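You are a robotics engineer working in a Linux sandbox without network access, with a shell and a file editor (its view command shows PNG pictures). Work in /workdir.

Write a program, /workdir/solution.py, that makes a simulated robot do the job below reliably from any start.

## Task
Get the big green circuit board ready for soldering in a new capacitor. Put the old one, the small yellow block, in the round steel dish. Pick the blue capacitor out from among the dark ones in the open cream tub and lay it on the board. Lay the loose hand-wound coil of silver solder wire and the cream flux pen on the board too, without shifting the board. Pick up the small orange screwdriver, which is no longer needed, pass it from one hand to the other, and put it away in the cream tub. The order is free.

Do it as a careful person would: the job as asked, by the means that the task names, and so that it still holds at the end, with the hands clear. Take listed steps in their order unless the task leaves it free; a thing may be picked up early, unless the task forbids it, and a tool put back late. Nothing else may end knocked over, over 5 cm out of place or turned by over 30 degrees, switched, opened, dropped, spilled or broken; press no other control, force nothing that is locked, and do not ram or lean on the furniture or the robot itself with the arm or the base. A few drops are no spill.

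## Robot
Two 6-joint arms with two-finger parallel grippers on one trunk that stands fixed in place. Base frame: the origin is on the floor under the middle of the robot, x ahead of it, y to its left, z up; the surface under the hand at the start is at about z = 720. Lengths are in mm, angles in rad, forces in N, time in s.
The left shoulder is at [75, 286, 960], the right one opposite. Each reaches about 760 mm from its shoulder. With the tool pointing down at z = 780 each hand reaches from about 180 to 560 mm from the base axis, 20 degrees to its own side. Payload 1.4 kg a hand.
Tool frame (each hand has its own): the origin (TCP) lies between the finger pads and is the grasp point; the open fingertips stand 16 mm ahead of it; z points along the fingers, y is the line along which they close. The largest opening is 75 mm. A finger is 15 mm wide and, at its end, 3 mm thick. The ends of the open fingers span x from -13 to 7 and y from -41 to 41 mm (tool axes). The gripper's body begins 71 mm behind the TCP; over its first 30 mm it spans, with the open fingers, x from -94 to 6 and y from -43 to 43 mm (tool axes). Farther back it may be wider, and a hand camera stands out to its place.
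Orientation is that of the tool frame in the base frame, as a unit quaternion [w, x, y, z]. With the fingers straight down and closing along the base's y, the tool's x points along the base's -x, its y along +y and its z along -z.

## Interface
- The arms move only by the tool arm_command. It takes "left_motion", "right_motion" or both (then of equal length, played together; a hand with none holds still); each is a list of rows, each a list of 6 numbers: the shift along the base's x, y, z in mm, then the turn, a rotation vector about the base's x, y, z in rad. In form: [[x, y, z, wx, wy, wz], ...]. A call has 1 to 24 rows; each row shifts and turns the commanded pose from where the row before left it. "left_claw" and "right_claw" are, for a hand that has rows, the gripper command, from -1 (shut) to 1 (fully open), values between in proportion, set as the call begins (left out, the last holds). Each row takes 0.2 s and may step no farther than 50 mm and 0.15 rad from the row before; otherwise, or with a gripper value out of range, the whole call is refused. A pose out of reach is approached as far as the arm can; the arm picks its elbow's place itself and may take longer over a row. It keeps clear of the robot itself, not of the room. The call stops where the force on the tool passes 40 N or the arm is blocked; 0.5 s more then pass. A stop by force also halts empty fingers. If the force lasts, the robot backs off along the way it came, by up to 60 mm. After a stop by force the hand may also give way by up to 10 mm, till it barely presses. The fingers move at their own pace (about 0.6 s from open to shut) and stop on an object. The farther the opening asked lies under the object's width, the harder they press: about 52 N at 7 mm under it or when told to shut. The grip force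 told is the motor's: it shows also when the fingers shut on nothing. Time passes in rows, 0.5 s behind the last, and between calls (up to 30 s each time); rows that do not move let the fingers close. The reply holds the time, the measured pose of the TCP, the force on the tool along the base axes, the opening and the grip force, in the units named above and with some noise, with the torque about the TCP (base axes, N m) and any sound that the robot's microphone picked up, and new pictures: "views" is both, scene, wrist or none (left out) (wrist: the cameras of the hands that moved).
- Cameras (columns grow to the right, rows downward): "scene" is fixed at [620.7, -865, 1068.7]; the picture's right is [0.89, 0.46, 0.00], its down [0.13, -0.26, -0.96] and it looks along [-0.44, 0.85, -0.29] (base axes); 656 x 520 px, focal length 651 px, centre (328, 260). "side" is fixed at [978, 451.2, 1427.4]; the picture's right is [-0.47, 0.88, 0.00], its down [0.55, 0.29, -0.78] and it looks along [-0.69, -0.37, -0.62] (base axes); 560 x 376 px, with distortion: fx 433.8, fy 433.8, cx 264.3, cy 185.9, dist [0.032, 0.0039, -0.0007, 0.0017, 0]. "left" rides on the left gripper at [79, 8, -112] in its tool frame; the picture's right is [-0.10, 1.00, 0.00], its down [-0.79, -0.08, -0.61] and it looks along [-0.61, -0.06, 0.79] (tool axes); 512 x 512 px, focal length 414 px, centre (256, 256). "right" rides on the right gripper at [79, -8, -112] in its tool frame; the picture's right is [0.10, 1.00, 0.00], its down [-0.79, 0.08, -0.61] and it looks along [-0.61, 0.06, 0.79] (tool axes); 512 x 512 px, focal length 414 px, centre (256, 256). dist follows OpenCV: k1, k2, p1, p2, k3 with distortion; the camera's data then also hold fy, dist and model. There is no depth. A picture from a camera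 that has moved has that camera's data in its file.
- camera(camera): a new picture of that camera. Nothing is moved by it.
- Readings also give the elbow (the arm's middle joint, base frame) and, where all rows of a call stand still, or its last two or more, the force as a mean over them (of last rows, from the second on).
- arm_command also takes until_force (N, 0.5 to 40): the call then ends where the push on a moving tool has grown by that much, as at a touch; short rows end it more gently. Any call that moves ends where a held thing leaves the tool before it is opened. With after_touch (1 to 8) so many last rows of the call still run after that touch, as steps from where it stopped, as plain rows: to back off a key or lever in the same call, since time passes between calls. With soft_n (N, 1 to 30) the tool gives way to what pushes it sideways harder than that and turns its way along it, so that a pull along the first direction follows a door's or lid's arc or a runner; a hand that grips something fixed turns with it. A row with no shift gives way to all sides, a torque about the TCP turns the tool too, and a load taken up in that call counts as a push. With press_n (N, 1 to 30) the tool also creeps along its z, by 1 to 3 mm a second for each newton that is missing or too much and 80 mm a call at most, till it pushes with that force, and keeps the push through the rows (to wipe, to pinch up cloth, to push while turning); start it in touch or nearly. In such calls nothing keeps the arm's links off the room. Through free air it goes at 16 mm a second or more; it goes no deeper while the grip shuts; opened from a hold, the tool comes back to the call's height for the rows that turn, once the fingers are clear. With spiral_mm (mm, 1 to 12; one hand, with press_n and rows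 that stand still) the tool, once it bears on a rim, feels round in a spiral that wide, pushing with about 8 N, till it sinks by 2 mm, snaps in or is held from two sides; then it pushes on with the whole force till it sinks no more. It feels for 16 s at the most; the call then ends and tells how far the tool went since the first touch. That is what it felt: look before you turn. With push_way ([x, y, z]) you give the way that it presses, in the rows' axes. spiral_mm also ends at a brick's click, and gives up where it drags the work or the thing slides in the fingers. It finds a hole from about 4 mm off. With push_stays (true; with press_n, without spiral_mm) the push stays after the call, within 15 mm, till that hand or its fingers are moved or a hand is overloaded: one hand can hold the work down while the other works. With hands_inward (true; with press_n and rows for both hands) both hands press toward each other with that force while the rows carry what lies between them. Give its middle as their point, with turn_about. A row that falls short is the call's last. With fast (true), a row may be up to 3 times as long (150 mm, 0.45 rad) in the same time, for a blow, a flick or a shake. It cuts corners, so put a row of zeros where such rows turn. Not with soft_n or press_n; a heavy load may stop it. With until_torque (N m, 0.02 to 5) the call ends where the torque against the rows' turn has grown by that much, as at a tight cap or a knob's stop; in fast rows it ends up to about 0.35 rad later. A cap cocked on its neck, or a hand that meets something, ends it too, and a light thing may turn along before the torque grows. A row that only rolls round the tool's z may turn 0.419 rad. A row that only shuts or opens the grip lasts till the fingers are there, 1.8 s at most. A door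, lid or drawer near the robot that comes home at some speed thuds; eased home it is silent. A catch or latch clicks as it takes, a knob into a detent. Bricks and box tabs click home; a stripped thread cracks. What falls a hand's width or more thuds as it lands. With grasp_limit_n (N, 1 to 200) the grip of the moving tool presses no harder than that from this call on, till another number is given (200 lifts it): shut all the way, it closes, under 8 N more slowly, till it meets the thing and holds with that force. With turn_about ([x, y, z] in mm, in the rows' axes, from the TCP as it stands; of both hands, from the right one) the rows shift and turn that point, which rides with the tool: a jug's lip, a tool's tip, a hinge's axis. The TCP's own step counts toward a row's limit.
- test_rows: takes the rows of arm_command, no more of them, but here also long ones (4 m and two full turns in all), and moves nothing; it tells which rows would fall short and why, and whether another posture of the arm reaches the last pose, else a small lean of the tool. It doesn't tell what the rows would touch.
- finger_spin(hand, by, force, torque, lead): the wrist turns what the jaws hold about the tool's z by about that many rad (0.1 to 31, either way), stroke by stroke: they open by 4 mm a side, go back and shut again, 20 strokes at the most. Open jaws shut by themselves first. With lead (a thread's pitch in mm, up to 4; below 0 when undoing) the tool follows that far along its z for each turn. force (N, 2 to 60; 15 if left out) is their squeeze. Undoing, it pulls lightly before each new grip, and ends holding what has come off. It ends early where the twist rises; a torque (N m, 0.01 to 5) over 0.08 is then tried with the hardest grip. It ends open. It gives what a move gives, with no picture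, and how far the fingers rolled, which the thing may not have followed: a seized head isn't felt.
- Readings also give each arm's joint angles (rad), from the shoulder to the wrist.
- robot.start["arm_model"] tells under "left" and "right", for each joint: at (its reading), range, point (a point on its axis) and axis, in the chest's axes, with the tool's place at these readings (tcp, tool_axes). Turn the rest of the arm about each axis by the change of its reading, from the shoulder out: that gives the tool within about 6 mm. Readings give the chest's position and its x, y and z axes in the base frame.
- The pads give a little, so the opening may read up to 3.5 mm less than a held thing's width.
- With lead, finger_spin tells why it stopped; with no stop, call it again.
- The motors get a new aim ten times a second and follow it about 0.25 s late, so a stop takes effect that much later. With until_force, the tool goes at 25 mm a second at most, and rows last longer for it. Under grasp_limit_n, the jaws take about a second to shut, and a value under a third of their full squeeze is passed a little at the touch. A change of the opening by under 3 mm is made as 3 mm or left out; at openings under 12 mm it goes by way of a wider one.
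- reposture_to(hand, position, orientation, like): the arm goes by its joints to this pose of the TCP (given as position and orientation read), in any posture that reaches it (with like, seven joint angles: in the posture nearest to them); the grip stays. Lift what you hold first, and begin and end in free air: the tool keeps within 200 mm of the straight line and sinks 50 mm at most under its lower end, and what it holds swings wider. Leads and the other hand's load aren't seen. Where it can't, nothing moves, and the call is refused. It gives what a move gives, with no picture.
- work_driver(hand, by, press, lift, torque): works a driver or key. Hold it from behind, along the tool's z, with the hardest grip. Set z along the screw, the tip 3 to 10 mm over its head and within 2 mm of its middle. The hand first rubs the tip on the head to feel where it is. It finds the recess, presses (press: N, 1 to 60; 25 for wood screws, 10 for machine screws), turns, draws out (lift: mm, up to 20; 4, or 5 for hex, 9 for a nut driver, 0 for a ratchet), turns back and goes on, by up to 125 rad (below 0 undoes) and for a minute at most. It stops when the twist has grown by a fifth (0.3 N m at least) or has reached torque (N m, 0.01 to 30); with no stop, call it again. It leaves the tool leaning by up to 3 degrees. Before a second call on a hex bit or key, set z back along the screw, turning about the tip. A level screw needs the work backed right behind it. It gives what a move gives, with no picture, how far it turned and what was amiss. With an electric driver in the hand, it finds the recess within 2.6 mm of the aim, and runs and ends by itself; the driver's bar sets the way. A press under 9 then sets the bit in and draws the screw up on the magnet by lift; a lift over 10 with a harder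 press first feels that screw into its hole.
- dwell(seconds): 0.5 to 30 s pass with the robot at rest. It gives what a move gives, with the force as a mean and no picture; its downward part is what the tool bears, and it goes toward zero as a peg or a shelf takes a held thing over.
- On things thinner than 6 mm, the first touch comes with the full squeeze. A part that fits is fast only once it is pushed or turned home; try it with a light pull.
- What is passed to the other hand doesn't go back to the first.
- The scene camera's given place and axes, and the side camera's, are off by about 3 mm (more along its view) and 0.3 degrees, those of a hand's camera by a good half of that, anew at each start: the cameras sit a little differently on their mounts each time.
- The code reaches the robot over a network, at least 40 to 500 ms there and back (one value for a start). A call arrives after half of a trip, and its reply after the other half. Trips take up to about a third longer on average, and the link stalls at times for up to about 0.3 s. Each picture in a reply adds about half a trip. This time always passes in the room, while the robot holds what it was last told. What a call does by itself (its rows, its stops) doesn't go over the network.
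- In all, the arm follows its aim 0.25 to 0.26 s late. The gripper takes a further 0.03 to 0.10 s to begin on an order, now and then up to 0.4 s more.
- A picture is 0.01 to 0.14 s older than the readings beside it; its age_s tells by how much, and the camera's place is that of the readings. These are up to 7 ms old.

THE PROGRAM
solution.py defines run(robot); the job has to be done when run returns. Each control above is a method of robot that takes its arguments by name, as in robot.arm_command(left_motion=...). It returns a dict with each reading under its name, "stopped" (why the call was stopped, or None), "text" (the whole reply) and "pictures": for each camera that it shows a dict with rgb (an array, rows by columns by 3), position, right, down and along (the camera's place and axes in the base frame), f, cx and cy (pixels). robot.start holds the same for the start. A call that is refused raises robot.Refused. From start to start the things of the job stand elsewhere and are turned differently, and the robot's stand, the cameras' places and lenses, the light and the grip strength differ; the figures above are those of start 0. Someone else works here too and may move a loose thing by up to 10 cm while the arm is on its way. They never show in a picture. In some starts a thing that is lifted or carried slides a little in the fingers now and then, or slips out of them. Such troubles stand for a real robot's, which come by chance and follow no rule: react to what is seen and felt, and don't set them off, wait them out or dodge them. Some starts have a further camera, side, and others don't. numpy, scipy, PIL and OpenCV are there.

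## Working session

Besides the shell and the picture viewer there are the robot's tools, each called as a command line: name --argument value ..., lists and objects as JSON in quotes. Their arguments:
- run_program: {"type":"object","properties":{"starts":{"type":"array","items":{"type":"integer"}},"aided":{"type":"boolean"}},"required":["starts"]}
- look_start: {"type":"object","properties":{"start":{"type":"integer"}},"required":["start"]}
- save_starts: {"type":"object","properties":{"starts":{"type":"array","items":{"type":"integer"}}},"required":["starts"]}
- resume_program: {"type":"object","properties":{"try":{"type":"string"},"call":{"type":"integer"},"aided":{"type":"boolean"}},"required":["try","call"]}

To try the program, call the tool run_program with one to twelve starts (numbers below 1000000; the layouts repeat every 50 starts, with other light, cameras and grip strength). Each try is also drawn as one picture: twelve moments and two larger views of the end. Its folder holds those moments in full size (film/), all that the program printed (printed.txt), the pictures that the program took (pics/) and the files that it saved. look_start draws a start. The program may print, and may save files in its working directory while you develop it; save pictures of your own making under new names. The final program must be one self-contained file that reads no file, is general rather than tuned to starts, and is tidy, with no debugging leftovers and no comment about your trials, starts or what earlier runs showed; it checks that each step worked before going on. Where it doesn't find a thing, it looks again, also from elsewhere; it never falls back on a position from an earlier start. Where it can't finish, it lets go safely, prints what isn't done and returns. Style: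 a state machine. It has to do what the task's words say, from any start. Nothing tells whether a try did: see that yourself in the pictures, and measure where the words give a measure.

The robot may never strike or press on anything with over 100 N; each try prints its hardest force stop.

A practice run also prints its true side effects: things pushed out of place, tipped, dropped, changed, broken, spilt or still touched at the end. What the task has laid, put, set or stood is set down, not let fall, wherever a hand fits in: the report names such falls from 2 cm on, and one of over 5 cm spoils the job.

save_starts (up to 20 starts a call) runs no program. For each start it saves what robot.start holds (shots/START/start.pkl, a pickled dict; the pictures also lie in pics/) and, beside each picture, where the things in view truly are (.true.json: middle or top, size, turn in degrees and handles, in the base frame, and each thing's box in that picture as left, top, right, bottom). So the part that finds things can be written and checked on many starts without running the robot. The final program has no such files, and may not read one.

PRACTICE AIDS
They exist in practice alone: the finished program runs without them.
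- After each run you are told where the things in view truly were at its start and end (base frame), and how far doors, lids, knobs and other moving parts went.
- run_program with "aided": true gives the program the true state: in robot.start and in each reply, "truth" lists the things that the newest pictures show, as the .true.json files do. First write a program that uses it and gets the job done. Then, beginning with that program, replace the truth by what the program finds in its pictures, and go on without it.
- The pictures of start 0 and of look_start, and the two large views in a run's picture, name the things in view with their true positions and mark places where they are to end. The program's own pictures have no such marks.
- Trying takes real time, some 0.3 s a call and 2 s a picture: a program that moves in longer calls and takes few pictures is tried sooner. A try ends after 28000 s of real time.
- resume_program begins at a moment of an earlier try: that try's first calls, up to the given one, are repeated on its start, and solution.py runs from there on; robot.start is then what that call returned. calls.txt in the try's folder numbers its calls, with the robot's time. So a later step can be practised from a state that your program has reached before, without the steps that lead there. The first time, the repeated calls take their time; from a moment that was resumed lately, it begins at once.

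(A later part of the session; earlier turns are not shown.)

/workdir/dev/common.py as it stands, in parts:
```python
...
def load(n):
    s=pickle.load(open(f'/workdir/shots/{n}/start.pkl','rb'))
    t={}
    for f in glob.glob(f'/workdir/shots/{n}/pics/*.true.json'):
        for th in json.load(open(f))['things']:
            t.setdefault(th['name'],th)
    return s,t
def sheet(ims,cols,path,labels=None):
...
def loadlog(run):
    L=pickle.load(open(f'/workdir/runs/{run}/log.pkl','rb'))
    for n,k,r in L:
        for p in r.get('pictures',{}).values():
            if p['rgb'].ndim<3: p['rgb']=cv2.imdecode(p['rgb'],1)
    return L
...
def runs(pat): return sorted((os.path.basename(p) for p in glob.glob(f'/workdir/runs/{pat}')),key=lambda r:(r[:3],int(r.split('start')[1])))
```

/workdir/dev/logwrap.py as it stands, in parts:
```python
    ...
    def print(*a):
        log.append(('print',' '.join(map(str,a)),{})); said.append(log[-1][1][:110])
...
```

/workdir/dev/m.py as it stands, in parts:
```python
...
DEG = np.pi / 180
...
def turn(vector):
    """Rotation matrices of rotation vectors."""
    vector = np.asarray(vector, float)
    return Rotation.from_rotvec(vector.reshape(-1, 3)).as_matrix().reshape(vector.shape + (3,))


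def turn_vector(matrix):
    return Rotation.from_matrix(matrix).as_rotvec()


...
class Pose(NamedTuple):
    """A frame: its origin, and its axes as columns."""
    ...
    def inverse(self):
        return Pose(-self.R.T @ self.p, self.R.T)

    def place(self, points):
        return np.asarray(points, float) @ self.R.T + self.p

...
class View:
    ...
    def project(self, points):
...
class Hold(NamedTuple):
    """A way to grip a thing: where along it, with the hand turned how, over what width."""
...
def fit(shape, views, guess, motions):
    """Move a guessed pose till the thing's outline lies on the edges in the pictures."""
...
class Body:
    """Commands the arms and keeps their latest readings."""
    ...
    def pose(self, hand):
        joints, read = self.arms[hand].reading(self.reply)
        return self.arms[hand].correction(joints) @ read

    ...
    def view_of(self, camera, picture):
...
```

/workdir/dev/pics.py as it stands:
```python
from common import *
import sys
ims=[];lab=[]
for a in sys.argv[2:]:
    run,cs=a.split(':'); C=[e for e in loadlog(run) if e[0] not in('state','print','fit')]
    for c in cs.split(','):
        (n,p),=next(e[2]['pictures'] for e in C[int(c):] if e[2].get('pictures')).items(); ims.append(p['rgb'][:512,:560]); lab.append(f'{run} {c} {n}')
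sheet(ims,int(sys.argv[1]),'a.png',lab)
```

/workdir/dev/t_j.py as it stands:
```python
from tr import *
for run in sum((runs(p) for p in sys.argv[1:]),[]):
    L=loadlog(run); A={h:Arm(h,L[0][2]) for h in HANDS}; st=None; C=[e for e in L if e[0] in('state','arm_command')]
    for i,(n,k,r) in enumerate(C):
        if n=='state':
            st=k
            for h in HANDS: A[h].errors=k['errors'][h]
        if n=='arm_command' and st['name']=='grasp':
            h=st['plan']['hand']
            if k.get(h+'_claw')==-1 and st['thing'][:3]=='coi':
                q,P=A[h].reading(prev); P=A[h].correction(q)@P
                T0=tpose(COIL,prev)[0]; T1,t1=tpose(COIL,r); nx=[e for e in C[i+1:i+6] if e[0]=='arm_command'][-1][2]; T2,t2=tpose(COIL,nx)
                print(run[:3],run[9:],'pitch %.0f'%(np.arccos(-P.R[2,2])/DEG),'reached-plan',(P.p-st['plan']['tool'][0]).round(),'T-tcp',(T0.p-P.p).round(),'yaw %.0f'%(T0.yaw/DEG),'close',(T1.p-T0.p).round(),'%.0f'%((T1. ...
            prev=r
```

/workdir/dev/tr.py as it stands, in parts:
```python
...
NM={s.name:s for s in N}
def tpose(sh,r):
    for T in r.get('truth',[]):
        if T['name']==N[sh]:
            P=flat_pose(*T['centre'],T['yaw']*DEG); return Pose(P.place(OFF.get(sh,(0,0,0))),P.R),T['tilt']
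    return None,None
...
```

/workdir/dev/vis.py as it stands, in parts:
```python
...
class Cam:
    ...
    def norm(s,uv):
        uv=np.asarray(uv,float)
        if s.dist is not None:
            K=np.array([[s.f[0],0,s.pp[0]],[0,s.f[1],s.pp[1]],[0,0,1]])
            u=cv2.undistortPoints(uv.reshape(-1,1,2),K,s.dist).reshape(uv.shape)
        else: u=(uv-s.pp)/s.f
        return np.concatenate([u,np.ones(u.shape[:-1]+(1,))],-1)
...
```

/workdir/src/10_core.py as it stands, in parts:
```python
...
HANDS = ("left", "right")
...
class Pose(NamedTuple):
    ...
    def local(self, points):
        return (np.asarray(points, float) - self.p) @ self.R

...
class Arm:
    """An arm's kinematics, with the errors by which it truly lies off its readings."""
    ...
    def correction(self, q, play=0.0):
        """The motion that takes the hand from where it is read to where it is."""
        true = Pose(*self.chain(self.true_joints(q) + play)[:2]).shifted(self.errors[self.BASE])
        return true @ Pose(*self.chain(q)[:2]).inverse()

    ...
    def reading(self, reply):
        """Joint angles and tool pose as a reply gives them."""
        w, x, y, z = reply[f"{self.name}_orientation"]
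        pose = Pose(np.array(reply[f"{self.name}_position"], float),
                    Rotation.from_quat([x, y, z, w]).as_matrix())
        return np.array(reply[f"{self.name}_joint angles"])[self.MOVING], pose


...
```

```bash
cd /workdir/dev && python tr.py 014_start64 105 120; python - <<'E'
from common import *
L=[e for e in loadlog('014_start64') if e[0] not in('state','print','fit')]
print(L[114][2]['text'])
E
python tr.py 014_start65 138 168 | grep -v fit; python tr.py 014_start60 66 104 | grep -v fit;  python tr.py 014_start60 222 234 | grep -v fit
```

```text
105 cam left T(430 238 756) -102 t5
   fit blue capacitor 1 (425.1 244.7 746.2) -103 1.00 0.67
   fit blue capacitor 1 (424.8 243.7 747.2) 77 1.00 0.65
== choose blue capacitor None
== aim flux pen None
106 l 17 (-134 271 98)  -> (293.1 498.7 938.5) F (-1 -2 -1) w74.9  T(318 -322 728)
107 r 22 (31 188 -104)  -> (313.1 -315.1 836.9) F (2 -0 -0) w74.9  T(318 -322 728)
108 r 2 (0 0 0)  -> (313.1 -315.0 836.9) F (2 -1 1) w36.9  T(318 -322 728)
109 r 14 (-2 1 -66) uf -> (310.6 -313.5 775.3) F (-0 -2 2) w36.9  T(318 -322 728)
110 cam right T(318 -322 728) -94 t3
   fit flux pen 1 (310.7 -324.7 719.1) -93 0.86 0.79
   fit flux pen 1 (310.7 -326.5 718.7) -94 0.86 0.81
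== grasp flux pen (311 -319 728)
111 r 6 (-1 -7 -21) uf -> (310.5 -318.7 754.8) F (-0 1 2) w36.9  T(318 -322 728)
112 r 5 (0 1 -15) uf -> (310.5 -318.9 739.0) F (-1 2 4) w36.9  T(318 -322 728)
113 r 5 (-0 0 -17) uf -> (309.3 -319.0 730.3) F (-3 2 13) w36.9  T(318 -322 728)
114 r 2 (0 0 0)  -> (308.8 -318.5 731.2) F (-0 1 0) w10.6 stopped in row 1 (right hand): the force on the tool passed its limit  T(316 -322 728)
== lift flux pen None
115 r 3 (3 -0 17)  -> (309.5 -318.7 743.7) F (2 1 -4) w10.6  T(317 -322 740)
116 r 3 (0 0 21)  -> (310.6 -317.5 764.5) F (0 -2 -4) w10.6  T(318 -322 761)
117 r 5 (-1 -1 35)  -> (309.2 -318.9 798.5) F (2 2 -3) w10.6  T(316 -322 795)
118 r 5 (-1 1 36)  -> (310.0 -318.7 837.0) F (-1 1 -3) w10.6  T(317 -322 833)
== carry flux pen None
119 r 16 (120 227 7)  -> (430.3 -97.2 847.3) F (-7 -4 -1) w10.6  T(439 -99 845)
120 r 15 (-31 234 -7)  -> (404.1 138.2 838.7) F (5 6 1) w10.3  T(411 139 835)
time_s: 212.1
left_position: [296.5, 502.5, 944.7]
left_orientation: [0.031, 0.013, 0.999, 0.012]
left_wrist_force: [-0.1, -0.1, 1.0]
left_mean force: [-0.42, -0.75, -0.96]
left_wrist_torque: [0.0, 0.03, 0.01]
left_gripper_width: 74.9
left_finger_force: 0.0
left_joint angles: [-0.632, 0.227, 0.0, 1.703, 1.148, 1.552, -0.658]
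left_elbow: [124.0, 346.9, 1217.2]
right_position: [315.9, -319.2, 736.6]
right_orientation: [0.118, 0.712, 0.68, -0.127]
right_wrist_force: [-0.4, 0.6, 0.3]
right_mean force: [-2.97, 2.1, 13.22]
right_wrist_torque: [-0.02, 0.04, -0.01]
right_gripper_width: 10.6
right_finger_force: 53.2
right_joint angles: [-0.014, 0.435, 0.0, 2.417, 0.305, 1.92, 1.604]
right_elbow: [191.2, -302.0, 1200.1]
right joints allow a turn about the tool's z of: [0.349, -3.84]
chest position: [-0.1, -0.0, 960.0]
chest axes: [[1.0, 0.0, 0.0], [0.0, 1.0, 0.0], [0.0, 0.0, 1.0]]
stops so far: 1, the hardest at 40 N
stopped in row 1 (right hand): the force on the tool passed its limit at 40 N (the readings are from after the stop); the commanded pose is now the measured one
138 r 2 (0 0 0)  -> (443.2 -310.4 839.9) F (-3 -0 1) w36.0  T(449 -299 726)
139 r 13 (-2 0 -57) uf -> (445.4 -310.2 786.3) F (0 -1 3) w36.0  T(449 -299 726)
140 cam right T(449 -299 726) 79 t0
== grasp screwdriver (443 -309 739)
141 r 6 (-2 1 -20) uf -> (443.3 -309.9 766.7) F (2 1 1) w36.0  T(449 -299 726)
142 r 5 (-0 0 -15) uf -> (442.6 -310.1 750.4) F (1 -0 1) w36.0  T(449 -299 726)
143 r 5 (0 0 -17) uf -> (442.8 -310.0 737.8) F (-1 -0 4) w36.0  T(449 -299 726)
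144 r 2 (0 0 0)  -> (440.5 -308.7 737.7) F (-2 -0 5) w11.2  T(445 -298 727)
== lift screwdriver None
145 r 4 (4 0 27)  -> (438.3 -309.0 749.1) F (0 -1 -2) w11.2  T(443 -298 737)
146 r 3 (1 0 20)  -> (440.8 -309.6 768.8) F (4 -1 -3) w11.5  T(445 -298 757)
147 r 5 (-1 1 35)  -> (440.5 -308.5 803.4) F (-0 -2 -2) w0.0 stopped in row 5 (right hand): the held thing left the tool; the comma T(458 -240 726)
!! screwdriver: it has slipped from the fingers
== recover screwdriver None
== choose screwdriver None
== find screwdriver None
148 r 3 (3 0 19)  -> (439.3 -309.2 817.0) F (-1 0 -3) w0.0  T(458 -240 726)
149 r 3 (0 1 19)  -> (440.6 -308.8 834.7) F (0 0 -3) w0.0  T(458 -240 726)
150 r 2 (0 0 0)  -> (441.9 -308.9 836.2) F (1 1 -1) w74.5  T(458 -240 726)
151 r 20 (-21 10 49)  -> (423.1 -300.5 888.9) F (0 -0 1) w74.5  T(458 -240 726)
152 cam right T(458 -240 726) 69 t90
153 r 10 (8 13 0)  -> (430.0 -284.8 887.6) F (7 -0 0) w74.5  T(458 -240 726)
154 cam right T(458 -240 726) 69 t90
155 r 20 (-2 -28 -1)  -> (428.8 -314.3 887.4) F (1 0 -0) w74.5  T(458 -240 726)
156 cam right T(458 -240 726) 69 t90
== aim screwdriver None
157 r 8 (17 52 -54)  -> (446.7 -261.2 835.4) F (5 -1 -0) w74.5  T(458 -240 726)
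158 r 2 (0 0 0)  -> (446.6 -261.2 835.3) F (2 0 0) w35.6  T(458 -240 726)
159 r 13 (-2 -0 -57) uf -> (446.2 -261.0 784.3) F (1 0 1) w35.6  T(458 -240 726)
160 cam right T(458 -240 726) 69 t90
== grasp screwdriver (448 -264 739)
161 r 5 (1 -3 -19) uf -> (447.1 -263.8 765.5) F (-3 0 3) w35.6  T(458 -240 726)
162 r 5 (0 1 -15) uf -> (447.4 -263.7 750.1) F (-0 1 1) w35.6  T(458 -240 726)
163 r 5 (0 -0 -17) uf -> (448.0 -264.0 738.2) F (4 -1 5) w35.6  T(458 -240 726)
164 r 2 (0 0 0)  -> (447.9 -263.3 737.8) F (-2 -0 5) w11.9  T(458 -239 726)
== lift screwdriver None
165 r 4 (6 1 27)  -> (446.3 -263.2 748.3) F (0 -0 -2) w11.9  T(455 -239 735)
166 r 3 (1 -0 20)  -> (447.9 -263.4 768.5) F (-2 2 -2) w11.9  T(457 -239 755)
167 r 5 (-0 0 35)  -> (449.1 -262.3 803.5) F (1 -1 -2) w11.9  T(457 -239 790)
168 r 4 (-1 -1 32)  -> (449.1 -263.9 834.7) F (0 1 -3) w11.9  T(457 -239 821)
== pass_over screwdriver None
66 cam right T(550 -164 735) -155 t0
== choose yellow capacitor None
== aim coil of solder None
67 r 18 (-258 -333 92)  -> (292.4 -499.8 938.9) F (-2 1 -2) w75.1  T(536 420 728)
68 l 12 (235 -81 -101)  -> (520.9 421.3 841.0) F (-7 -2 0) w75.1  T(536 420 728)
69 l 2 (0 0 0)  -> (523.0 422.1 841.5) F (1 2 2) w70.9  T(536 420 728)
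70 l 13 (-2 -2 -59) uf -> (522.8 419.1 783.3) F (0 1 1) w70.9  T(536 420 728)
71 cam left T(536 420 728) -75 t0
== sound coil of solder (520 416 743)
72 l 4 (-5 -3 -14) uf -> (518.9 415.8 768.6) F (1 0 3) w70.9  T(536 420 728)
73 l 4 (2 2 -13) uf -> (518.1 415.5 753.7) F (0 1 1) w70.9  T(536 420 728)
74 l 5 (-1 -0 -18) uf -> (518.8 416.1 740.5) F (-7 -2 5) w70.9  T(537 421 728)
75 l 3 (1 0 -5) uf -> (523.9 417.3 740.1) F (-2 -0 5) w70.9  T(541 422 728)
== grasp coil of solder (526 417 740)
76 l 11 (11 1 44) uf -> (524.5 416.6 762.0) F (-4 -2 -1) w70.9  T(541 422 728)
77 l 7 (-6 -1 -27) uf -> (524.3 416.5 748.2) F (0 0 3) w70.9  T(541 422 728)
78 l 4 (-0 -0 -17) uf -> (527.6 417.2 739.7) F (-2 0 7) w70.9  T(544 423 728)
79 l 2 (0 0 0)  -> (528.9 419.5 739.1) F (-2 -1 5) w0.0  T(573 421 728)
!! coil of solder: the fingers did not close on it
== recover coil of solder (526 417 740)
80 l 2 (0 0 0)  -> (529.4 419.5 739.7) F (1 -0 0) w71.5  T(573 421 728)
81 l 6 (2 6 61)  -> (519.8 419.8 778.1) F (-0 0 -3) w71.5  T(573 421 728)
== choose coil of solder None
== find coil of solder None
82 l 3 (-1 -1 11)  -> (521.0 418.9 790.1) F (-0 -0 -4) w71.5  T(573 421 728)
83 l 3 (-1 1 21)  -> (520.9 419.5 812.2) F (-1 -1 -3) w71.5  T(573 421 728)
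84 l 3 (-1 -0 24)  -> (520.1 419.0 834.9) F (1 -0 -2) w71.5  T(573 421 728)
85 l 2 (0 0 0)  -> (519.8 419.0 836.1) F (-0 -1 -2) w75.1  T(573 421 728)
86 l 6 (-44 -16 37)  -> (478.3 405.4 885.3) F (-1 1 -1) w75.1  T(573 421 728)
87 cam left T(573 421 728) -36 t0
88 l 12 (33 23 7)  -> (512.6 428.4 893.0) F (-2 -0 -0) w75.1  T(573 421 728)
89 cam left T(573 421 728) -36 t0
90 l 20 (7 -26 0)  -> (519.9 399.8 890.7) F (9 2 2) w75.1  T(573 421 728)
91 cam left T(573 421 728) -36 t0
== aim coil of solder None
92 l 16 (40 19 -51)  -> (556.6 422.7 829.1) F (0 -1 -1) w75.1  T(573 421 728)
93 l 2 (0 0 0)  -> (556.8 422.3 829.2) F (2 1 -1) w70.9  T(573 421 728)
94 l 12 (-1 -2 -55) uf -> (559.2 421.1 788.9) F (1 0 2) w70.9  T(573 421 728)
95 cam left T(573 421 728) -36 t0
== sound coil of solder (559 419 742)
96 l 6 (-1 -1 -20) uf -> (556.9 418.9 767.6) F (3 0 1) w70.9  T(573 421 728)
97 l 4 (2 1 -14) uf -> (559.0 420.2 754.8) F (-3 -0 3) w70.9  T(573 421 728)
98 l 5 (1 -1 -17) uf -> (559.6 419.9 738.8) F (-2 -0 4) w70.9  T(573 421 728)
99 l 3 (1 0 -5) uf -> (559.6 420.1 738.7) F (0 1 4) w70.9  T(573 421 728)
== grasp coil of solder (565 418 739)
100 l 10 (11 -1 45) uf -> (564.5 416.0 759.8) F (-1 -0 -2) w70.9  T(573 421 728)
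101 l 8 (-8 0 -30) uf -> (563.0 417.2 749.0) F (-1 -1 2) w70.9  T(573 421 728)
102 l 5 (3 -0 -15) uf -> (565.6 419.9 739.0) F (-0 0 3) w70.9  T(573 421 728)
103 l 2 (0 0 0)  -> (568.5 418.7 738.6) F (-3 -0 3) w43.9  T(575 422 728)
== lift coil of solder None
104 l 4 (7 2 32)  -> (567.5 418.3 747.5) F (2 1 -3) w43.9  T(573 422 736)
222 cam scene T(376 -33 835) 18 t118
223 cam side T(376 -33 835) 18 t118
== set_down screwdriver (366 -39 743)
224 l 7 (-2 2 -31) uf -> (366.6 -38.7 813.0) F (1 -1 2) w12.4  T(376 -33 809)
225 l 10 (-1 -0 -43) uf -> (366.3 -39.6 769.8) F (0 -1 2) w12.4  T(377 -34 766)
226 l 5 (0 1 -15) uf -> (365.6 -39.8 756.0) F (-0 2 3) w12.4  T(377 -34 752)
227 l 4 (0 1 -12) uf -> (368.2 -41.8 755.1) F (-1 1 7) w12.4  T(379 -36 752)
228 l 2 (0 0 0)  -> (370.7 -43.9 757.4) F (1 -1 1) w21.4  T(383 -46 729)
== check screwdriver (366 -39 743)
229 l 5 (8 -9 38)  -> (370.3 -41.7 766.1) F (2 -3 -4) w21.4  T(383 -46 729)
230 l 3 (-1 -1 18)  -> (369.1 -42.8 785.0) F (-1 1 -3) w21.4  T(383 -46 729)
231 l 5 (1 1 34)  -> (370.9 -43.4 818.3) F (1 -1 -3) w21.4  T(383 -46 729)
232 l 3 (-1 0 16)  -> (371.8 -44.4 836.4) F (2 -1 -1) w21.4  T(383 -46 729)
233 l 2 (0 0 0)  -> (370.9 -44.0 836.9) F (1 -1 -2) w74.9  T(383 -46 729)
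234 cam left T(383 -46 729) 11 t47
== choose screwdriver None
== review None None
```

```bash
cd /workdir/dev && cat > t_slide.py <<'E'
from tr import *
for run in runs(sys.argv[1]):
    try: L=pickle.load(open(f'/workdir/runs/{run}/log.pkl','rb'))
    except Exception: continue
    A={h:Arm(h,L[0][2]) for h in HANDS}; call=0; st=None; last=None; out=[]
    for n,k,r in L[1:]:
        if n not in('state','print','fit'): call+=1
        if n=='state':
            st=k
            for h in HANDS: A[h].errors=k['errors'][h]
            if not k['held'] or k['name']=='carry' and k['thing']=='screwdriver': last=None
        elif n=='arm_command' and st and st['held']:
            h=st['held']['hand']; q,P=A[h].reading(r); P=A[h].correction(q)@P; T,tilt=tpose(NM[st['thing']],r)
            if T is None or (h+'_claw') in k: last=None; continue
            v=P.local(T.p)
            if last is not None and np.linalg.norm(v-last)>float(sys.argv[2]) and r[h+'_finger_force']>5: out.append('%d %s:%s %s w%.1f'%(call,st['name'],st['thing'][:4],(v-last).round(0).astype(int).tolist(),r[h+'_gripper_width']))
            last=v
    if out: print(run,*out,sep=' | ')
E
python t_slide.py '01[0-4]*' 5; python t_j.py '014*' | tail -15
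```

```text
010_start0 | 127 carry:blue [5, 1, 0] w35.3 | 248 carry:scre [3, 6, 3] w12.5
010_start2 | 251 carry:scre [9, 5, -1] w12.5
010_start4 | 298 carry:scre [11, 7, 6] w12.6
010_start5 | 233 carry:scre [-2, 3, 4] w12.6
010_start7 | 233 carry:scre [6, 2, -1] w12.2 | 234 carry:scre [3, -6, 1] w12.2
010_start8 | 248 carry:scre [8, -10, 7] w12.4
010_start9 | 263 carry:scre [3, 7, -4] w12.5
012_start13 | 225 pass_over:flux [2, 5, -1] w9.4 | 237 carry:flux [-40, -4, -97] w11.5
012_start31 | 36 carry:yell [-4, -5, 0] w19.1 | 108 carry:blue [-6, -9, -2] w35.1 | 109 carry:blue [7, -2, 0] w35.1 | 149 carry:flux [-37, 1, -86] w11.7 | 150 carry:flux [6, -4, -3] w11.7 | 178 pass_over:scre [-6, -9, 1] w11.3 | 191 carry:scre [-1, 8, -1] w12.9
012_start50 | 63 carry:coil [-3, 2, 5] w49.4 | 88 carry:blue [-2, -6, -2] w35.3 | 89 carry:blue [5, 3, 3] w35.3
012_start58 | 267 pass_over:flux [2, 6, -1] w18.4 | 279 carry:flux [-31, -4, -97] w11.2 | 321 carry:scre [4, 5, 1] w12.6
013_start13 | 151 carry:coil [0, -4, 5] w42.8 | 177 carry:blue [1, -1, -6] w35.1 | 217 carry:flux [-35, -7, -98] w11.5
013_start18 | 78 carry:coil [8, -3, -3] w49.0 | 105 carry:blue [-7, -1, 4] w35.0 | 172 carry:scre [3, 6, -2] w12.7
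013_start22 | 35 carry:yell [0, -6, -2] w29.0 | 63 carry:coil [6, 3, 1] w44.9
013_start24 | 63 lift:coil [29, -4, 59] w0.0 | 86 carry:coil [6, 4, -2] w48.4 | 111 carry:blue [-6, 6, 0] w35.1 | 166 pass_over:scre [5, 3, 3] w11.3 | 179 carry:scre [8, 2, 3] w12.5
013_start26 | 88 lift:blue [2, 0, 5] w34.8 | 118 pass_over:flux [0, -6, -5] w18.0 | 130 carry:flux [-40, 12, -88] w11.6 | 131 carry:flux [-1, -3, 5] w11.6 | 158 pass_over:scre [-1, -6, -4] w11.2 | 171 carry:scre [2, -1, 6] w12.4
013_start29 | 64 carry:coil [6, -1, -1] w49.3 | 144 pass_over:scre [2, -6, 1] w11.2 | 157 carry:scre [12, 1, 2] w12.1 | 158 carry:scre [1, -10, 4] w12.1
013_start33 | 35 carry:yell [-7, 0, -1] w29.0 | 63 carry:coil [9, -6, -1] w48.5 | 115 pass_over:flux [-4, -2, -5] w17.9 | 127 carry:flux [-38, 9, -81] w11.4 | 128 carry:flux [8, -8, 0] w11.4 | 155 pass_over:scre [2, -3, -5] w11.2 | 168 carry:scre [5, 6, -1] w12.6
013_start58 | 137 carry:flux [-6, -1, 1] w10.4 | 178 carry:scre [4, 3, 2] w12.6 | 194 carry:scre [4, 3, -2] w12.6
014_start13 | 134 carry:flux [-38, -4, -97] w11.3 | 135 carry:flux [0, 6, -2] w11.3 | 176 carry:scre [1, 4, 3] w12.4
014_start24 | 67 carry:coil [6, 3, -2] w49.3 | 92 carry:blue [-4, 8, 0] w35.1 | 148 pass_over:scre [-3, 1, 6] w11.0 | 161 carry:scre [7, 4, 1] w12.8 | 162 carry:scre [2, -7, 3] w12.8
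014_start26 | 92 carry:blue [-4, -4, -1] w35.2 | 120 pass_over:flux [1, -3, -6] w18.0 | 132 carry:flux [-41, 9, -83] w11.6 | 160 pass_over:scre [-3, -2, -4] w11.2
014_start58 | 179 carry:scre [6, 2, 2] w12.6
014_start60 | 178 carry:flux [-5, -4, 2] w10.3 | 219 carry:scre [5, -1, 1] w12.4 | 220 carry:scre [0, -5, 1] w12.4
014_start61 | 66 carry:coil [13, -4, -5] w49.5 | 119 carry:flux [11, -3, -3] w10.2 | 146 pass_over:scre [-6, -12, 5] w11.1
014_start64 | 66 carry:coil [8, -5, -3] w49.0 | 92 carry:blue [9, -10, -5] w35.0 | 119 carry:flux [-7, -9, -1] w10.6 | 120 carry:flux [8, -5, 0] w10.3 | 160 carry:scre [3, 13, -5] w12.5
014_start65 | 35 carry:yell [-2, 5, -3] w19.1 | 92 carry:blue [-8, -2, 0] w35.3 | 121 carry:flux [-6, -5, -2] w9.4 | 147 lift:scre [77, 3, 42] w0.0 | 182 carry:scre [2, -5, 1] w12.2
014_start66 | 66 carry:coil [-2, 1, 5] w49.0 | 92 carry:blue [-5, -6, 0] w35.0 | 93 carry:blue [7, -1, -2] w35.0 | 161 carry:scre [3, -4, -1] w12.6
014_start67 | 67 carry:coil [6, -2, -2] w49.3
014 13 pitch 30 reached-plan [-1. -0. -1.] T-tcp [ 7.  2. -5.] yaw -84 close [ 1. -1.  0.] -1 w49 tilt 0 0 w49
014 24 pitch 30 reached-plan [-2. -1. -0.] T-tcp [12.  5. -8.] yaw -92 close [ 1. -2.  0.] -1 w49 tilt 0 0 w49
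014 26 pitch 30 reached-plan [-1.  0.  0.] T-tcp [  8.  -3. -13.] yaw -99 close [4. 1. 0.] -1 w49 tilt 1 0 w49
014 58 pitch 30 reached-plan [ 1. -0. -0.] T-tcp [ 9.  4. -9.] yaw -54 close [ 2. -1.  1.] 8 w47 tilt 3 3 w47
014 60 pitch 31 reached-plan [ 2.  1. -0.] T-tcp [ 16.   6. -12.] yaw -72 close [30. -2.  0.] 36 w0 tilt 0 0 w72
014 60 pitch 30 reached-plan [0. 2. 0.] T-tcp [  8.   1. -11.] yaw -36 close [2. 1. 0.] 0 w44 tilt 1 0 w44
014 61 pitch 30 reached-plan [-1.  0. -0.] T-tcp [ 12.  -2. -11.] yaw 90 close [ 2. -1.  0.] 0 w50 tilt 0 0 w50
014 64 pitch 30 reached-plan [-1. -0. -0.] T-tcp [10. -0. -4.] yaw 104 close [ 5. -3.  0.] 0 w49 tilt 1 1 w49
014 65 pitch 30 reached-plan [2. 0. 0.] T-tcp [  7.  -1. -11.] yaw -68 close [4. 0. 1.] 6 w48 tilt 4 5 w48
014 66 pitch 30 reached-plan [-0.  0. -0.] T-tcp [  8.  -1. -12.] yaw 71 close [3. 0. 0.] 0 w49 tilt 1 0 w49
014 67 pitch 30 reached-plan [-1.  2. -0.] T-tcp [ 12.  -4. -10.] yaw -88 close [ 4. -1.  0.] 0 w49 tilt 1 1 w49
```

```bash
cd /workdir/dev && python pics.py 3 014_start60:220,234,71
```

```text
(no output)
```

View /workdir/dev/a.png

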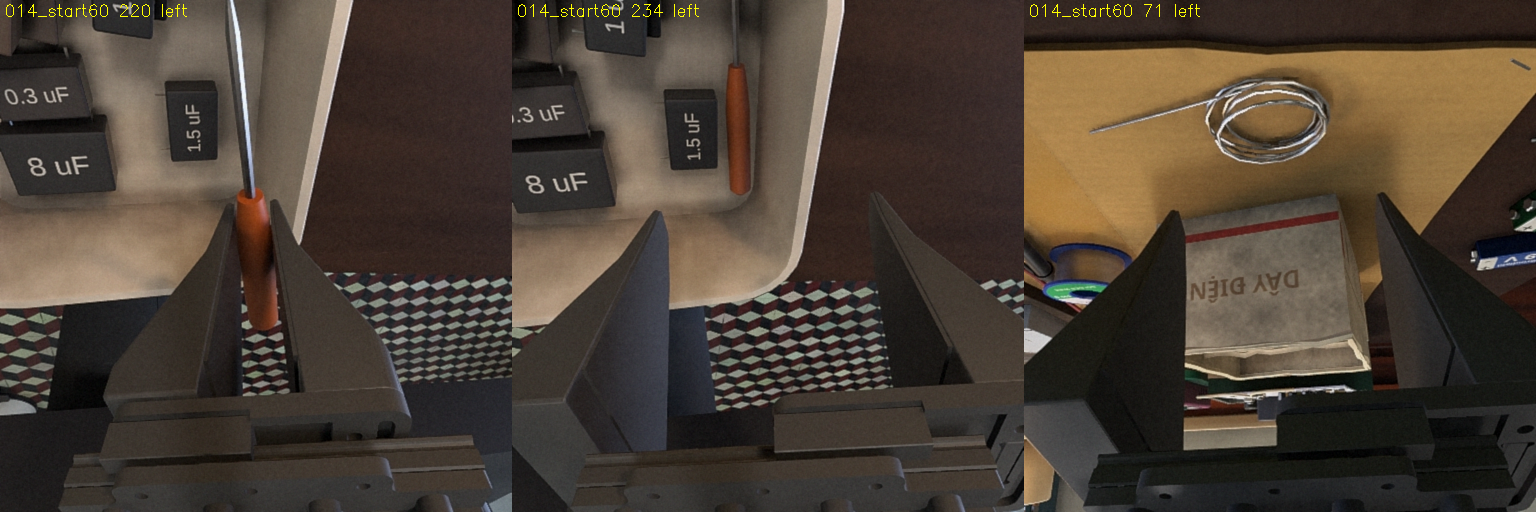

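```bash
cd /workdir/dev && python t_j.py '01[0-3]*' | sed -e 's/reached-plan \[[^]]*\]//' | sort -t'[' -k2 -n | cut -c1-110; cat t_j.py | head -30
```

```text
010 9 pitch 21  T-tcp [  4.  -4. -16.] yaw 103 close [ 0. -1.  0.] 0 w48 tilt 0 0 w48
010 0 pitch 19  T-tcp [  6.  -1. -14.] yaw 95 close [2. 0. 0.] 0 w49 tilt 0 0 w49
010 3 pitch 20  T-tcp [  8.  -1. -11.] yaw -86 close [ 0. -1.  0.] 0 w49 tilt 0 0 w49
010 5 pitch 20  T-tcp [  8.  -5. -12.] yaw -122 close [ 0. -2.  0.] 0 w49 tilt 0 0 w49
010 8 pitch 20  T-tcp [ 10.   4. -15.] yaw -54 close [-0.  1.  0.] 1 w46 tilt 0 0 w46
010 2 pitch 20  T-tcp [15.  4. -8.] yaw -107 close [0. 0. 0.] 0 w48 tilt 0 0 w48
010 4 pitch 20  T-tcp [ 15.   4. -13.] yaw -90 close [-1.  1.  0.] -2 w49 tilt 0 0 w49
010 7 pitch 19  T-tcp [ 17.   2. -13.] yaw -73 close [ 2. -1.  1.] 1 w48 tilt 0 0 w48
from tr import *
for run in sum((runs(p) for p in sys.argv[1:]),[]):
    L=loadlog(run); A={h:Arm(h,L[0][2]) for h in HANDS}; st=None; C=[e for e in L if e[0] in('state','arm_command')]
    for i,(n,k,r) in enumerate(C):
        if n=='state':
            st=k
            for h in HANDS: A[h].errors=k['errors'][h]
        if n=='arm_command' and st['name']=='grasp':
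            h=st['plan']['hand']
            if k.get(h+'_claw')==-1 and st['thing'][:3]=='coi':
                q,P=A[h].reading(prev); P=A[h].correction(q)@P
                T0=tpose(COIL,prev)[0]; T1,t1=tpose(COIL,r); nx=[e for e in C[i+1:i+6] if e[0]=='arm_command'][-1][2]; T2,t2=tpose(COIL,nx)
                print(run[:3],run[9:],'pitch %.0f'%(np.arccos(-P.R[2,2])/DEG),'reached-plan',(P.p-st['plan']['tool'][0]).round(),'T-tcp',(T0.p-P.p).round(),'yaw %.0f'%(T0.yaw/DEG),'close',(T1.p-T0.p).round(),'%.0f'%((T1.yaw-T0.yaw)/DEG),'w%.0f'%r[h+'_gripper_width'],'tilt',t1,t2,'w%.0f'%nx[h+'_gripper_width'])
            prev=rTraceback (most recent call last):
  File "/workdir/dev/t_j.py", line 8, in <module>
    if n=='arm_command' and st['name']=='grasp':
                            ~~^^^^^^^^
TypeError: 'NoneType' object is not subscriptable
```

```bash
cd /workdir/dev && python t_j.py '012*' '013*' | sed -e 's/reached-plan \[[^]]*\]//' | sort -t'[' -k2 -n | cut -c1-110; python pics.py 4 014_start60:208 014_start61:148 014_start13:124 014_start26:121 014_start24:149 014_start64:149 014_start65:170 014_start67:150
```

```text
012 13 pitch 20  T-tcp [ -1.  10. -13.] yaw -77 close [0. 0. 0.] 0 w0 tilt 0 0 w71
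012 13 pitch 20  T-tcp [ -1. -11. -14.] yaw -78 close [0. 0. 0.] 0 w0 tilt 0 0 w71
012 50 pitch 20  T-tcp [  0.  -3. -13.] yaw 95 close [0. 0. 1.] 0 w49 tilt 0 0 w49
013 22 pitch 30  T-tcp [ 3. -4. -6.] yaw 115 close [-3. -1.  0.] 17 w45 tilt 1 1 w45
012 13 pitch 20  T-tcp [  6.   9. -15.] yaw -77 close [0. 0. 0.] 0 w0 tilt 0 0 w71
012 13 pitch 20  T-tcp [  8.  -9. -14.] yaw -77 close [0. 0. 0.] 0 w0 tilt 0 0 w72
013 13 pitch 30  T-tcp [ 9.  1. -4.] yaw -156 close [2. 0. 0.] 0 w43 tilt 0 0 w43
012 13 pitch 20  T-tcp [ 10.   0. -12.] yaw -86 close [0. 1. 0.] 0 w0 tilt 0 0 w71
012 13 pitch 20  T-tcp [ 10.   6. -13.] yaw -78 close [0. 0. 0.] 0 w0 tilt 0 0 w71
013 13 pitch 30  T-tcp [ 11.  -4. -15.] yaw -156 close [5. 7. 0.] 0 w0 tilt 0 0 w71
013 26 pitch 30  T-tcp [ 11.   0. -15.] yaw -99 close [ 4. -0.  0.] -1 w49 tilt 1 1 w49
012 31 pitch 20  T-tcp [ 12.  -6. -12.] yaw -87 close [0. 1. 0.] -1 w50 tilt 0 0 w50
012 58 pitch 20  T-tcp [ 12.  -3. -18.] yaw -41 close [0. 0. 0.] 0 w0 tilt 0 1 w20
013 13 pitch 30  T-tcp [12. -0. -4.] yaw -164 close [29. -1.  0.] 8 w0 tilt 0 0 w71
012 58 pitch 20  T-tcp [ 13.   1. -11.] yaw -54 close [52. -5.  0.] 17 w0 tilt 0 0 w72
012 58 pitch 20  T-tcp [ 13.   6. -13.] yaw -37 close [ 8. -2.  0.] -4 w0 tilt 0 0 w71
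013 18 pitch 30  T-tcp [13. -1. -9.] yaw 76 close [2. 2. 1.] 0 w49 tilt 1 1 w49
013 13 pitch 31  T-tcp [15. -0. -6.] yaw -85 close [23. -3.  0.] -31 w0 tilt 0 0 w71
013 33 pitch 31  T-tcp [ 15.  -1. -12.] yaw 62 close [0. 0. 0.] 0 w48 tilt 0 0 w48
013 58 pitch 30  T-tcp [16.  3. -9.] yaw -54 close [3. 0. 0.] 0 w48 tilt 1 1 w48
012 13 pitch 35  T-tcp [ 18.  -9. -15.] yaw -78 close [0. 0. 0.] 0 w0 tilt 0 0 w71
013 13 pitch 30  T-tcp [18.  6. -5.] yaw -115 close [ 22. -12.   2.] -53 w0 tilt 4 0 w71
013 29 pitch 30  T-tcp [ 20.   4. -12.] yaw -92 close [5. 1. 0.] 0 w49 tilt 1 1 w49
013 24 pitch 30  T-tcp [21.  1. -8.] yaw -103 close [ 7. -0.  1.] -3 w48 tilt 1 2 w48
013 24 pitch 30  T-tcp [21.  2. -9.] yaw -92 close [3. 1. 0.] 0 w49 tilt 0 0 w0
```

View /workdir/dev/a.png

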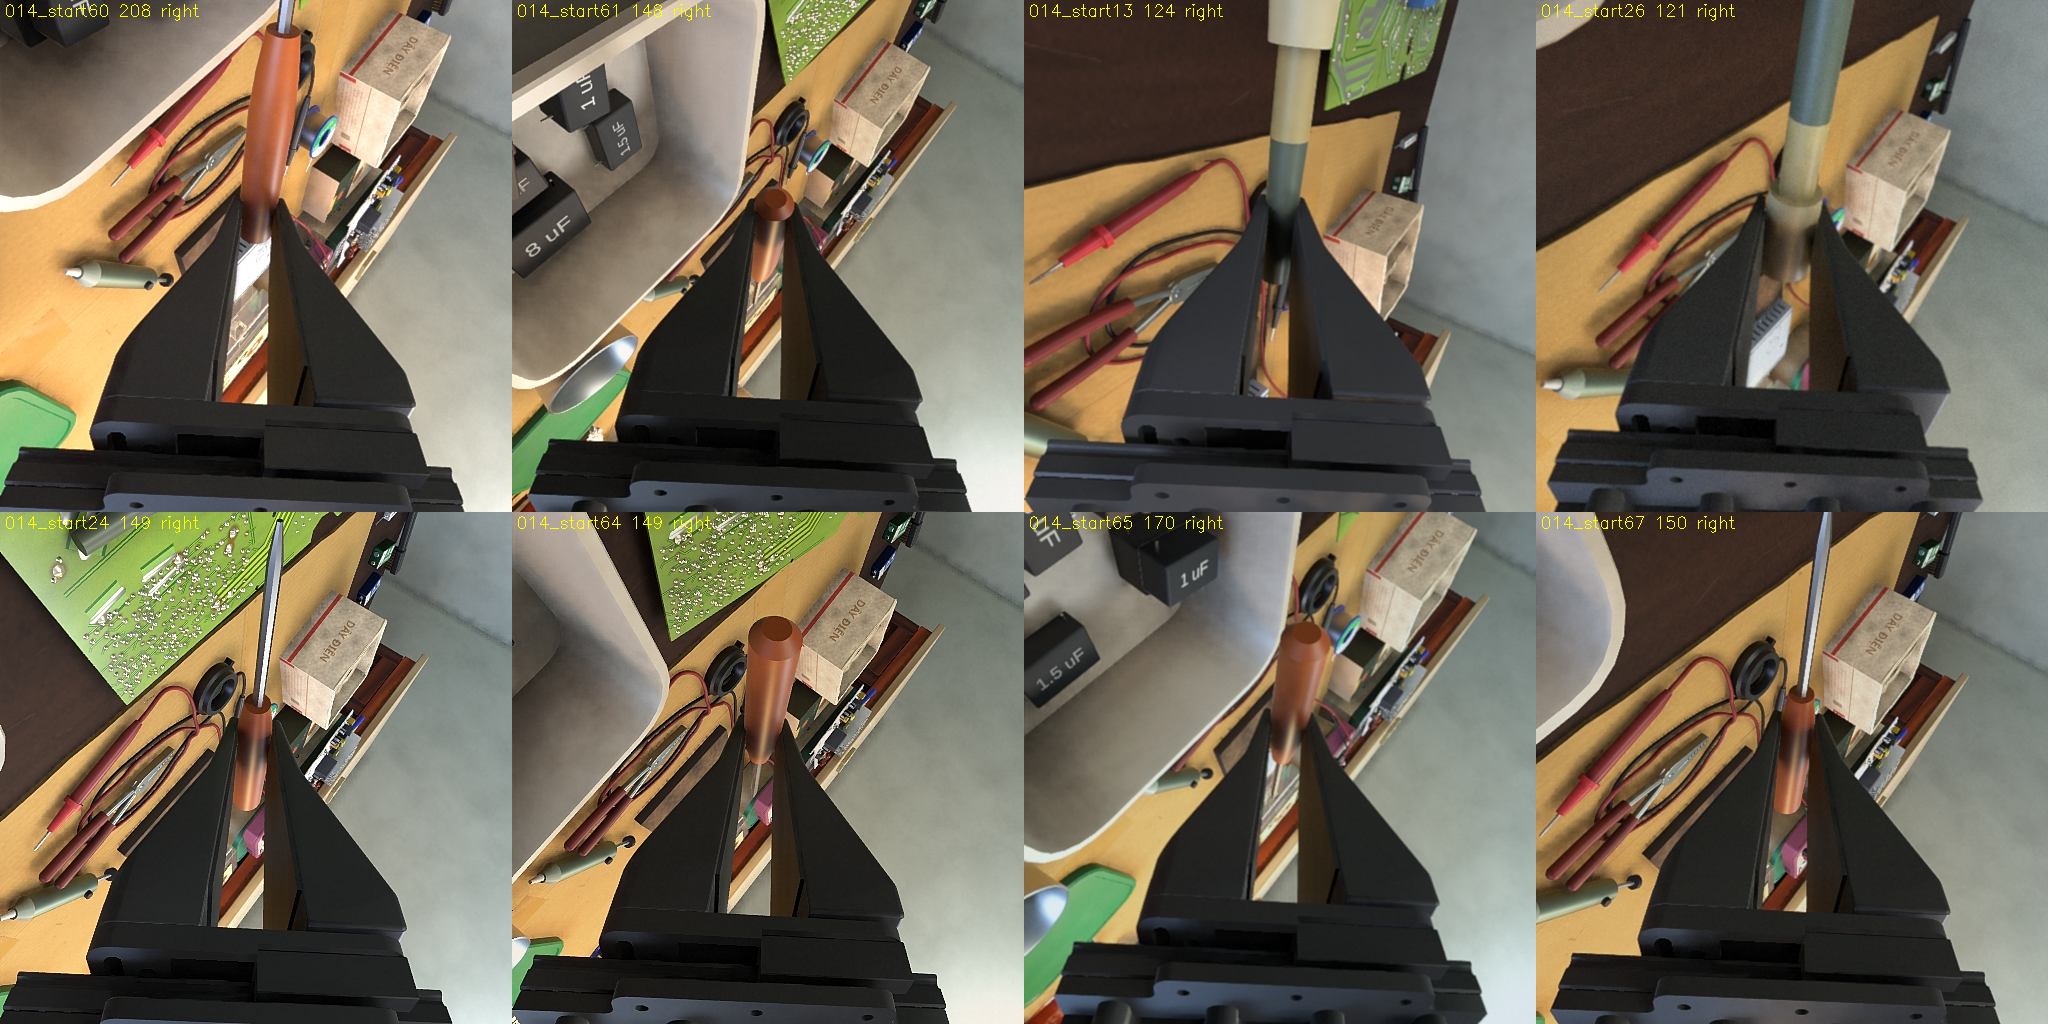

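```bash
cd /workdir/dev && cat > t_hand.py <<'E'
from tr import *
import m
def cases(pats):
  for run in sum((runs(p) for p in pats),[]):
    L=loadlog(run); b=Body(type('R',(),{'start':L[0][2]})); call=0; st=None
    for n,k,r in L[1:]:
        if n not in('state','print','fit'): call+=1
        if n=='state':
            st=k; first=True
            for h in HANDS: b.arms[h].errors=k['errors'][h]
        if 'left_position' in r: b.reply=r
        if n=='camera' and st['held'] and k['camera']==st['held']['hand'] and first:
            first=False
            h=st['held']['hand']; v=b.view_of(h,r['pictures'][h]); grip=Pose(*st['held']['thing']).inverse()@Pose(*st['held']['tool'])
            yield run,call,st['name'],NM[st['thing']],v,grip,Hold(*st['held']['hold'])
def inhand(sh,v,grip,hold,off=np.zeros(3)):
    T=v.tool; g=T@grip.inverse()
    g=Pose(g.p+T.R@[off[0],0,off[1]],turn(T.R[:,1]*off[2])@g.R)
    piv=g.place([hold.along,0,0])
    M=np.zeros((6,5)); M[:3,0]=T.R[:,0]*8; M[:3,1]=T.R[:,1]*1.5; M[:3,2]=T.R[:,2]*4
    M[3:,3]=T.R[:,1]*0.12; M[:3,3]=np.cross(M[3:,3],g.p-piv); M[3:,4]=T.R[:,2]*0.03
    return fit(sh,[v],g,M)
if __name__=='__main__':
  ims=[];lab=[]
  for run,call,name,sh,v,grip,hold in cases(sys.argv[2:]):
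    if sys.argv[1] not in sh.name: continue
    s=inhand(sh,v,grip,hold); g=v.tool@grip.inverse(); piv=[hold.along,0,0]
    d=g.R.T@(s.pose.place(piv)-g.place(piv)); a=v.tool.R.T@turn_vector(s.pose.R@g.R.T)
    print(run,call,name,hold.along,'%.0f'%(hold.heading/DEG),d.round(1),'%.0f'%(a[1]/DEG),'%.2f %.2f'%(s.agreement,s.amount))
    im=v.rgb.copy()
    for P,c in((g,(255,0,0)),(s.pose,(0,255,0))):
        for part in sh.parts: cv2.polylines(im,[cv2.convexHull(v.project(P.place(part.corners)).astype(np.int32))],True,c,1)
    ims.append(im[:400,130:390]); lab.append(f'{run[9:]} {name}')
  sheet(ims[:24],8,'a.png',lab)
E
python t_hand.py screw '014*' '013*'
```

```text
014_start13 165 pass_over -14 180 [-4.  -0.   1.8] 5 0.92 0.30
014_start13 177 carry -50 180 [-10.6  -1.8  -9. ] -12 0.71 0.38
014_start24 150 pass_over -14 180 [-4.1 -0.1  1.2] 9 0.91 0.24
014_start24 163 carry -50 180 [-0.9  0.7 -2.3] -6 0.69 0.33
014_start26 162 pass_over -14 180 [ 3.1  1.3 -0.6] 5 0.86 0.36
014_start26 174 carry -50 180 [-3.9 -3.2 -8.2] -14 0.90 0.47
014_start58 168 pass_over -50 180 [-4.5  0.6  0.5] 2 0.93 0.47
014_start58 180 carry -14 180 [-3.7 -4.3  2. ] 3 0.17 0.06
014_start60 208 pass_over -50 180 [ 3.8  0.6 -9.3] 13 0.94 0.58
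014_start60 221 carry -14 180 [-3.1 -1.3  0.4] 2 0.61 0.20
014_start61 148 pass_over -50 0 [ 2.3 -1.8 -0.9] 10 1.00 0.11
014_start61 160 carry -14 0 [ 1.8 -0.  -2.7] 1 0.89 0.56
014_start64 149 pass_over -14 0 [-0.6  0.1 -2.2] 1 0.72 0.39
014_start64 161 carry -50 0 [-6.   0.1 -2.5] 6 0.70 0.21
014_start65 171 pass_over -14 0 [ 6.2 -0.6 -5.8] -0 0.73 0.32
014_start65 183 carry -50 0 [ 0.1  0.4 -0.4] 2 0.80 0.17
014_start66 150 pass_over -14 0 [ 1.2 -0.3 -2.2] 2 0.82 0.36
014_start66 162 carry -50 0 [ 0.   0.7 -0.3] -0 0.81 0.18
014_start67 150 pass_over -14 180 [-4.5 -0.7  2. ] 2 0.96 0.32
014_start67 162 carry -50 180 [-9.3 -2.5 -4.6] -7 0.83 0.39
013_start13 248 pass_over -50 180 [-2.6  1.6 -2. ] 5 0.79 0.41
013_start13 261 carry -14 180 [0. 0. 0.] 0 0.12 0.05
013_start18 161 pass_over -14 0 [-1.2 -1.6  0.1] 1 0.97 0.38
013_start18 173 carry -50 0 [-1.5  0.3 -0.6] -0 0.12 0.03
013_start22 147 pass_over -50 180 [ -1.8  -0.  -12.9] 12 0.94 0.70
013_start22 159 carry -14 180 [ 9.8 -0.9 -6.3] 39 0.22 0.06
013_start24 168 pass_over -14 0 [ 6.6 -0.3  1.6] 0 0.63 0.24
013_start24 180 carry -50 0 [ 0.4 -0.4 -0.7] 10 0.17 0.05
013_start26 160 pass_over -14 180 [ 0.2  1.7 -0.4] 5 0.93 0.36
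013_start26 172 carry -50 180 [ 1.5 -0.5 -4.1] -8 0.90 0.42
013_start26 181 carry -50 180 [ 0.9 -0.9 -3.2] -10 0.70 0.33
013_start29 146 pass_over -50 0 [ 0.7 -0.3 -0.1] 3 0.88 0.11
013_start29 159 carry -14 0 [  1.   -2.6 -11. ] -7 0.74 0.45
013_start29 168 carry -14 0 [-0.   0.3 -6. ] -6 0.91 0.39
013_start33 157 pass_over -14 0 [ 1.1  1.  -0.5] -4 0.97 0.59
013_start33 169 carry -50 0 [-1.1  0.1 -0.4] -0 0.27 0.05
013_start58 167 pass_over -50 180 [2.6 0.9 1.6] 1 0.91 0.45
013_start58 179 carry -14 180 [ 0.7 -0.6 -2.7] -1 0.64 0.24
```

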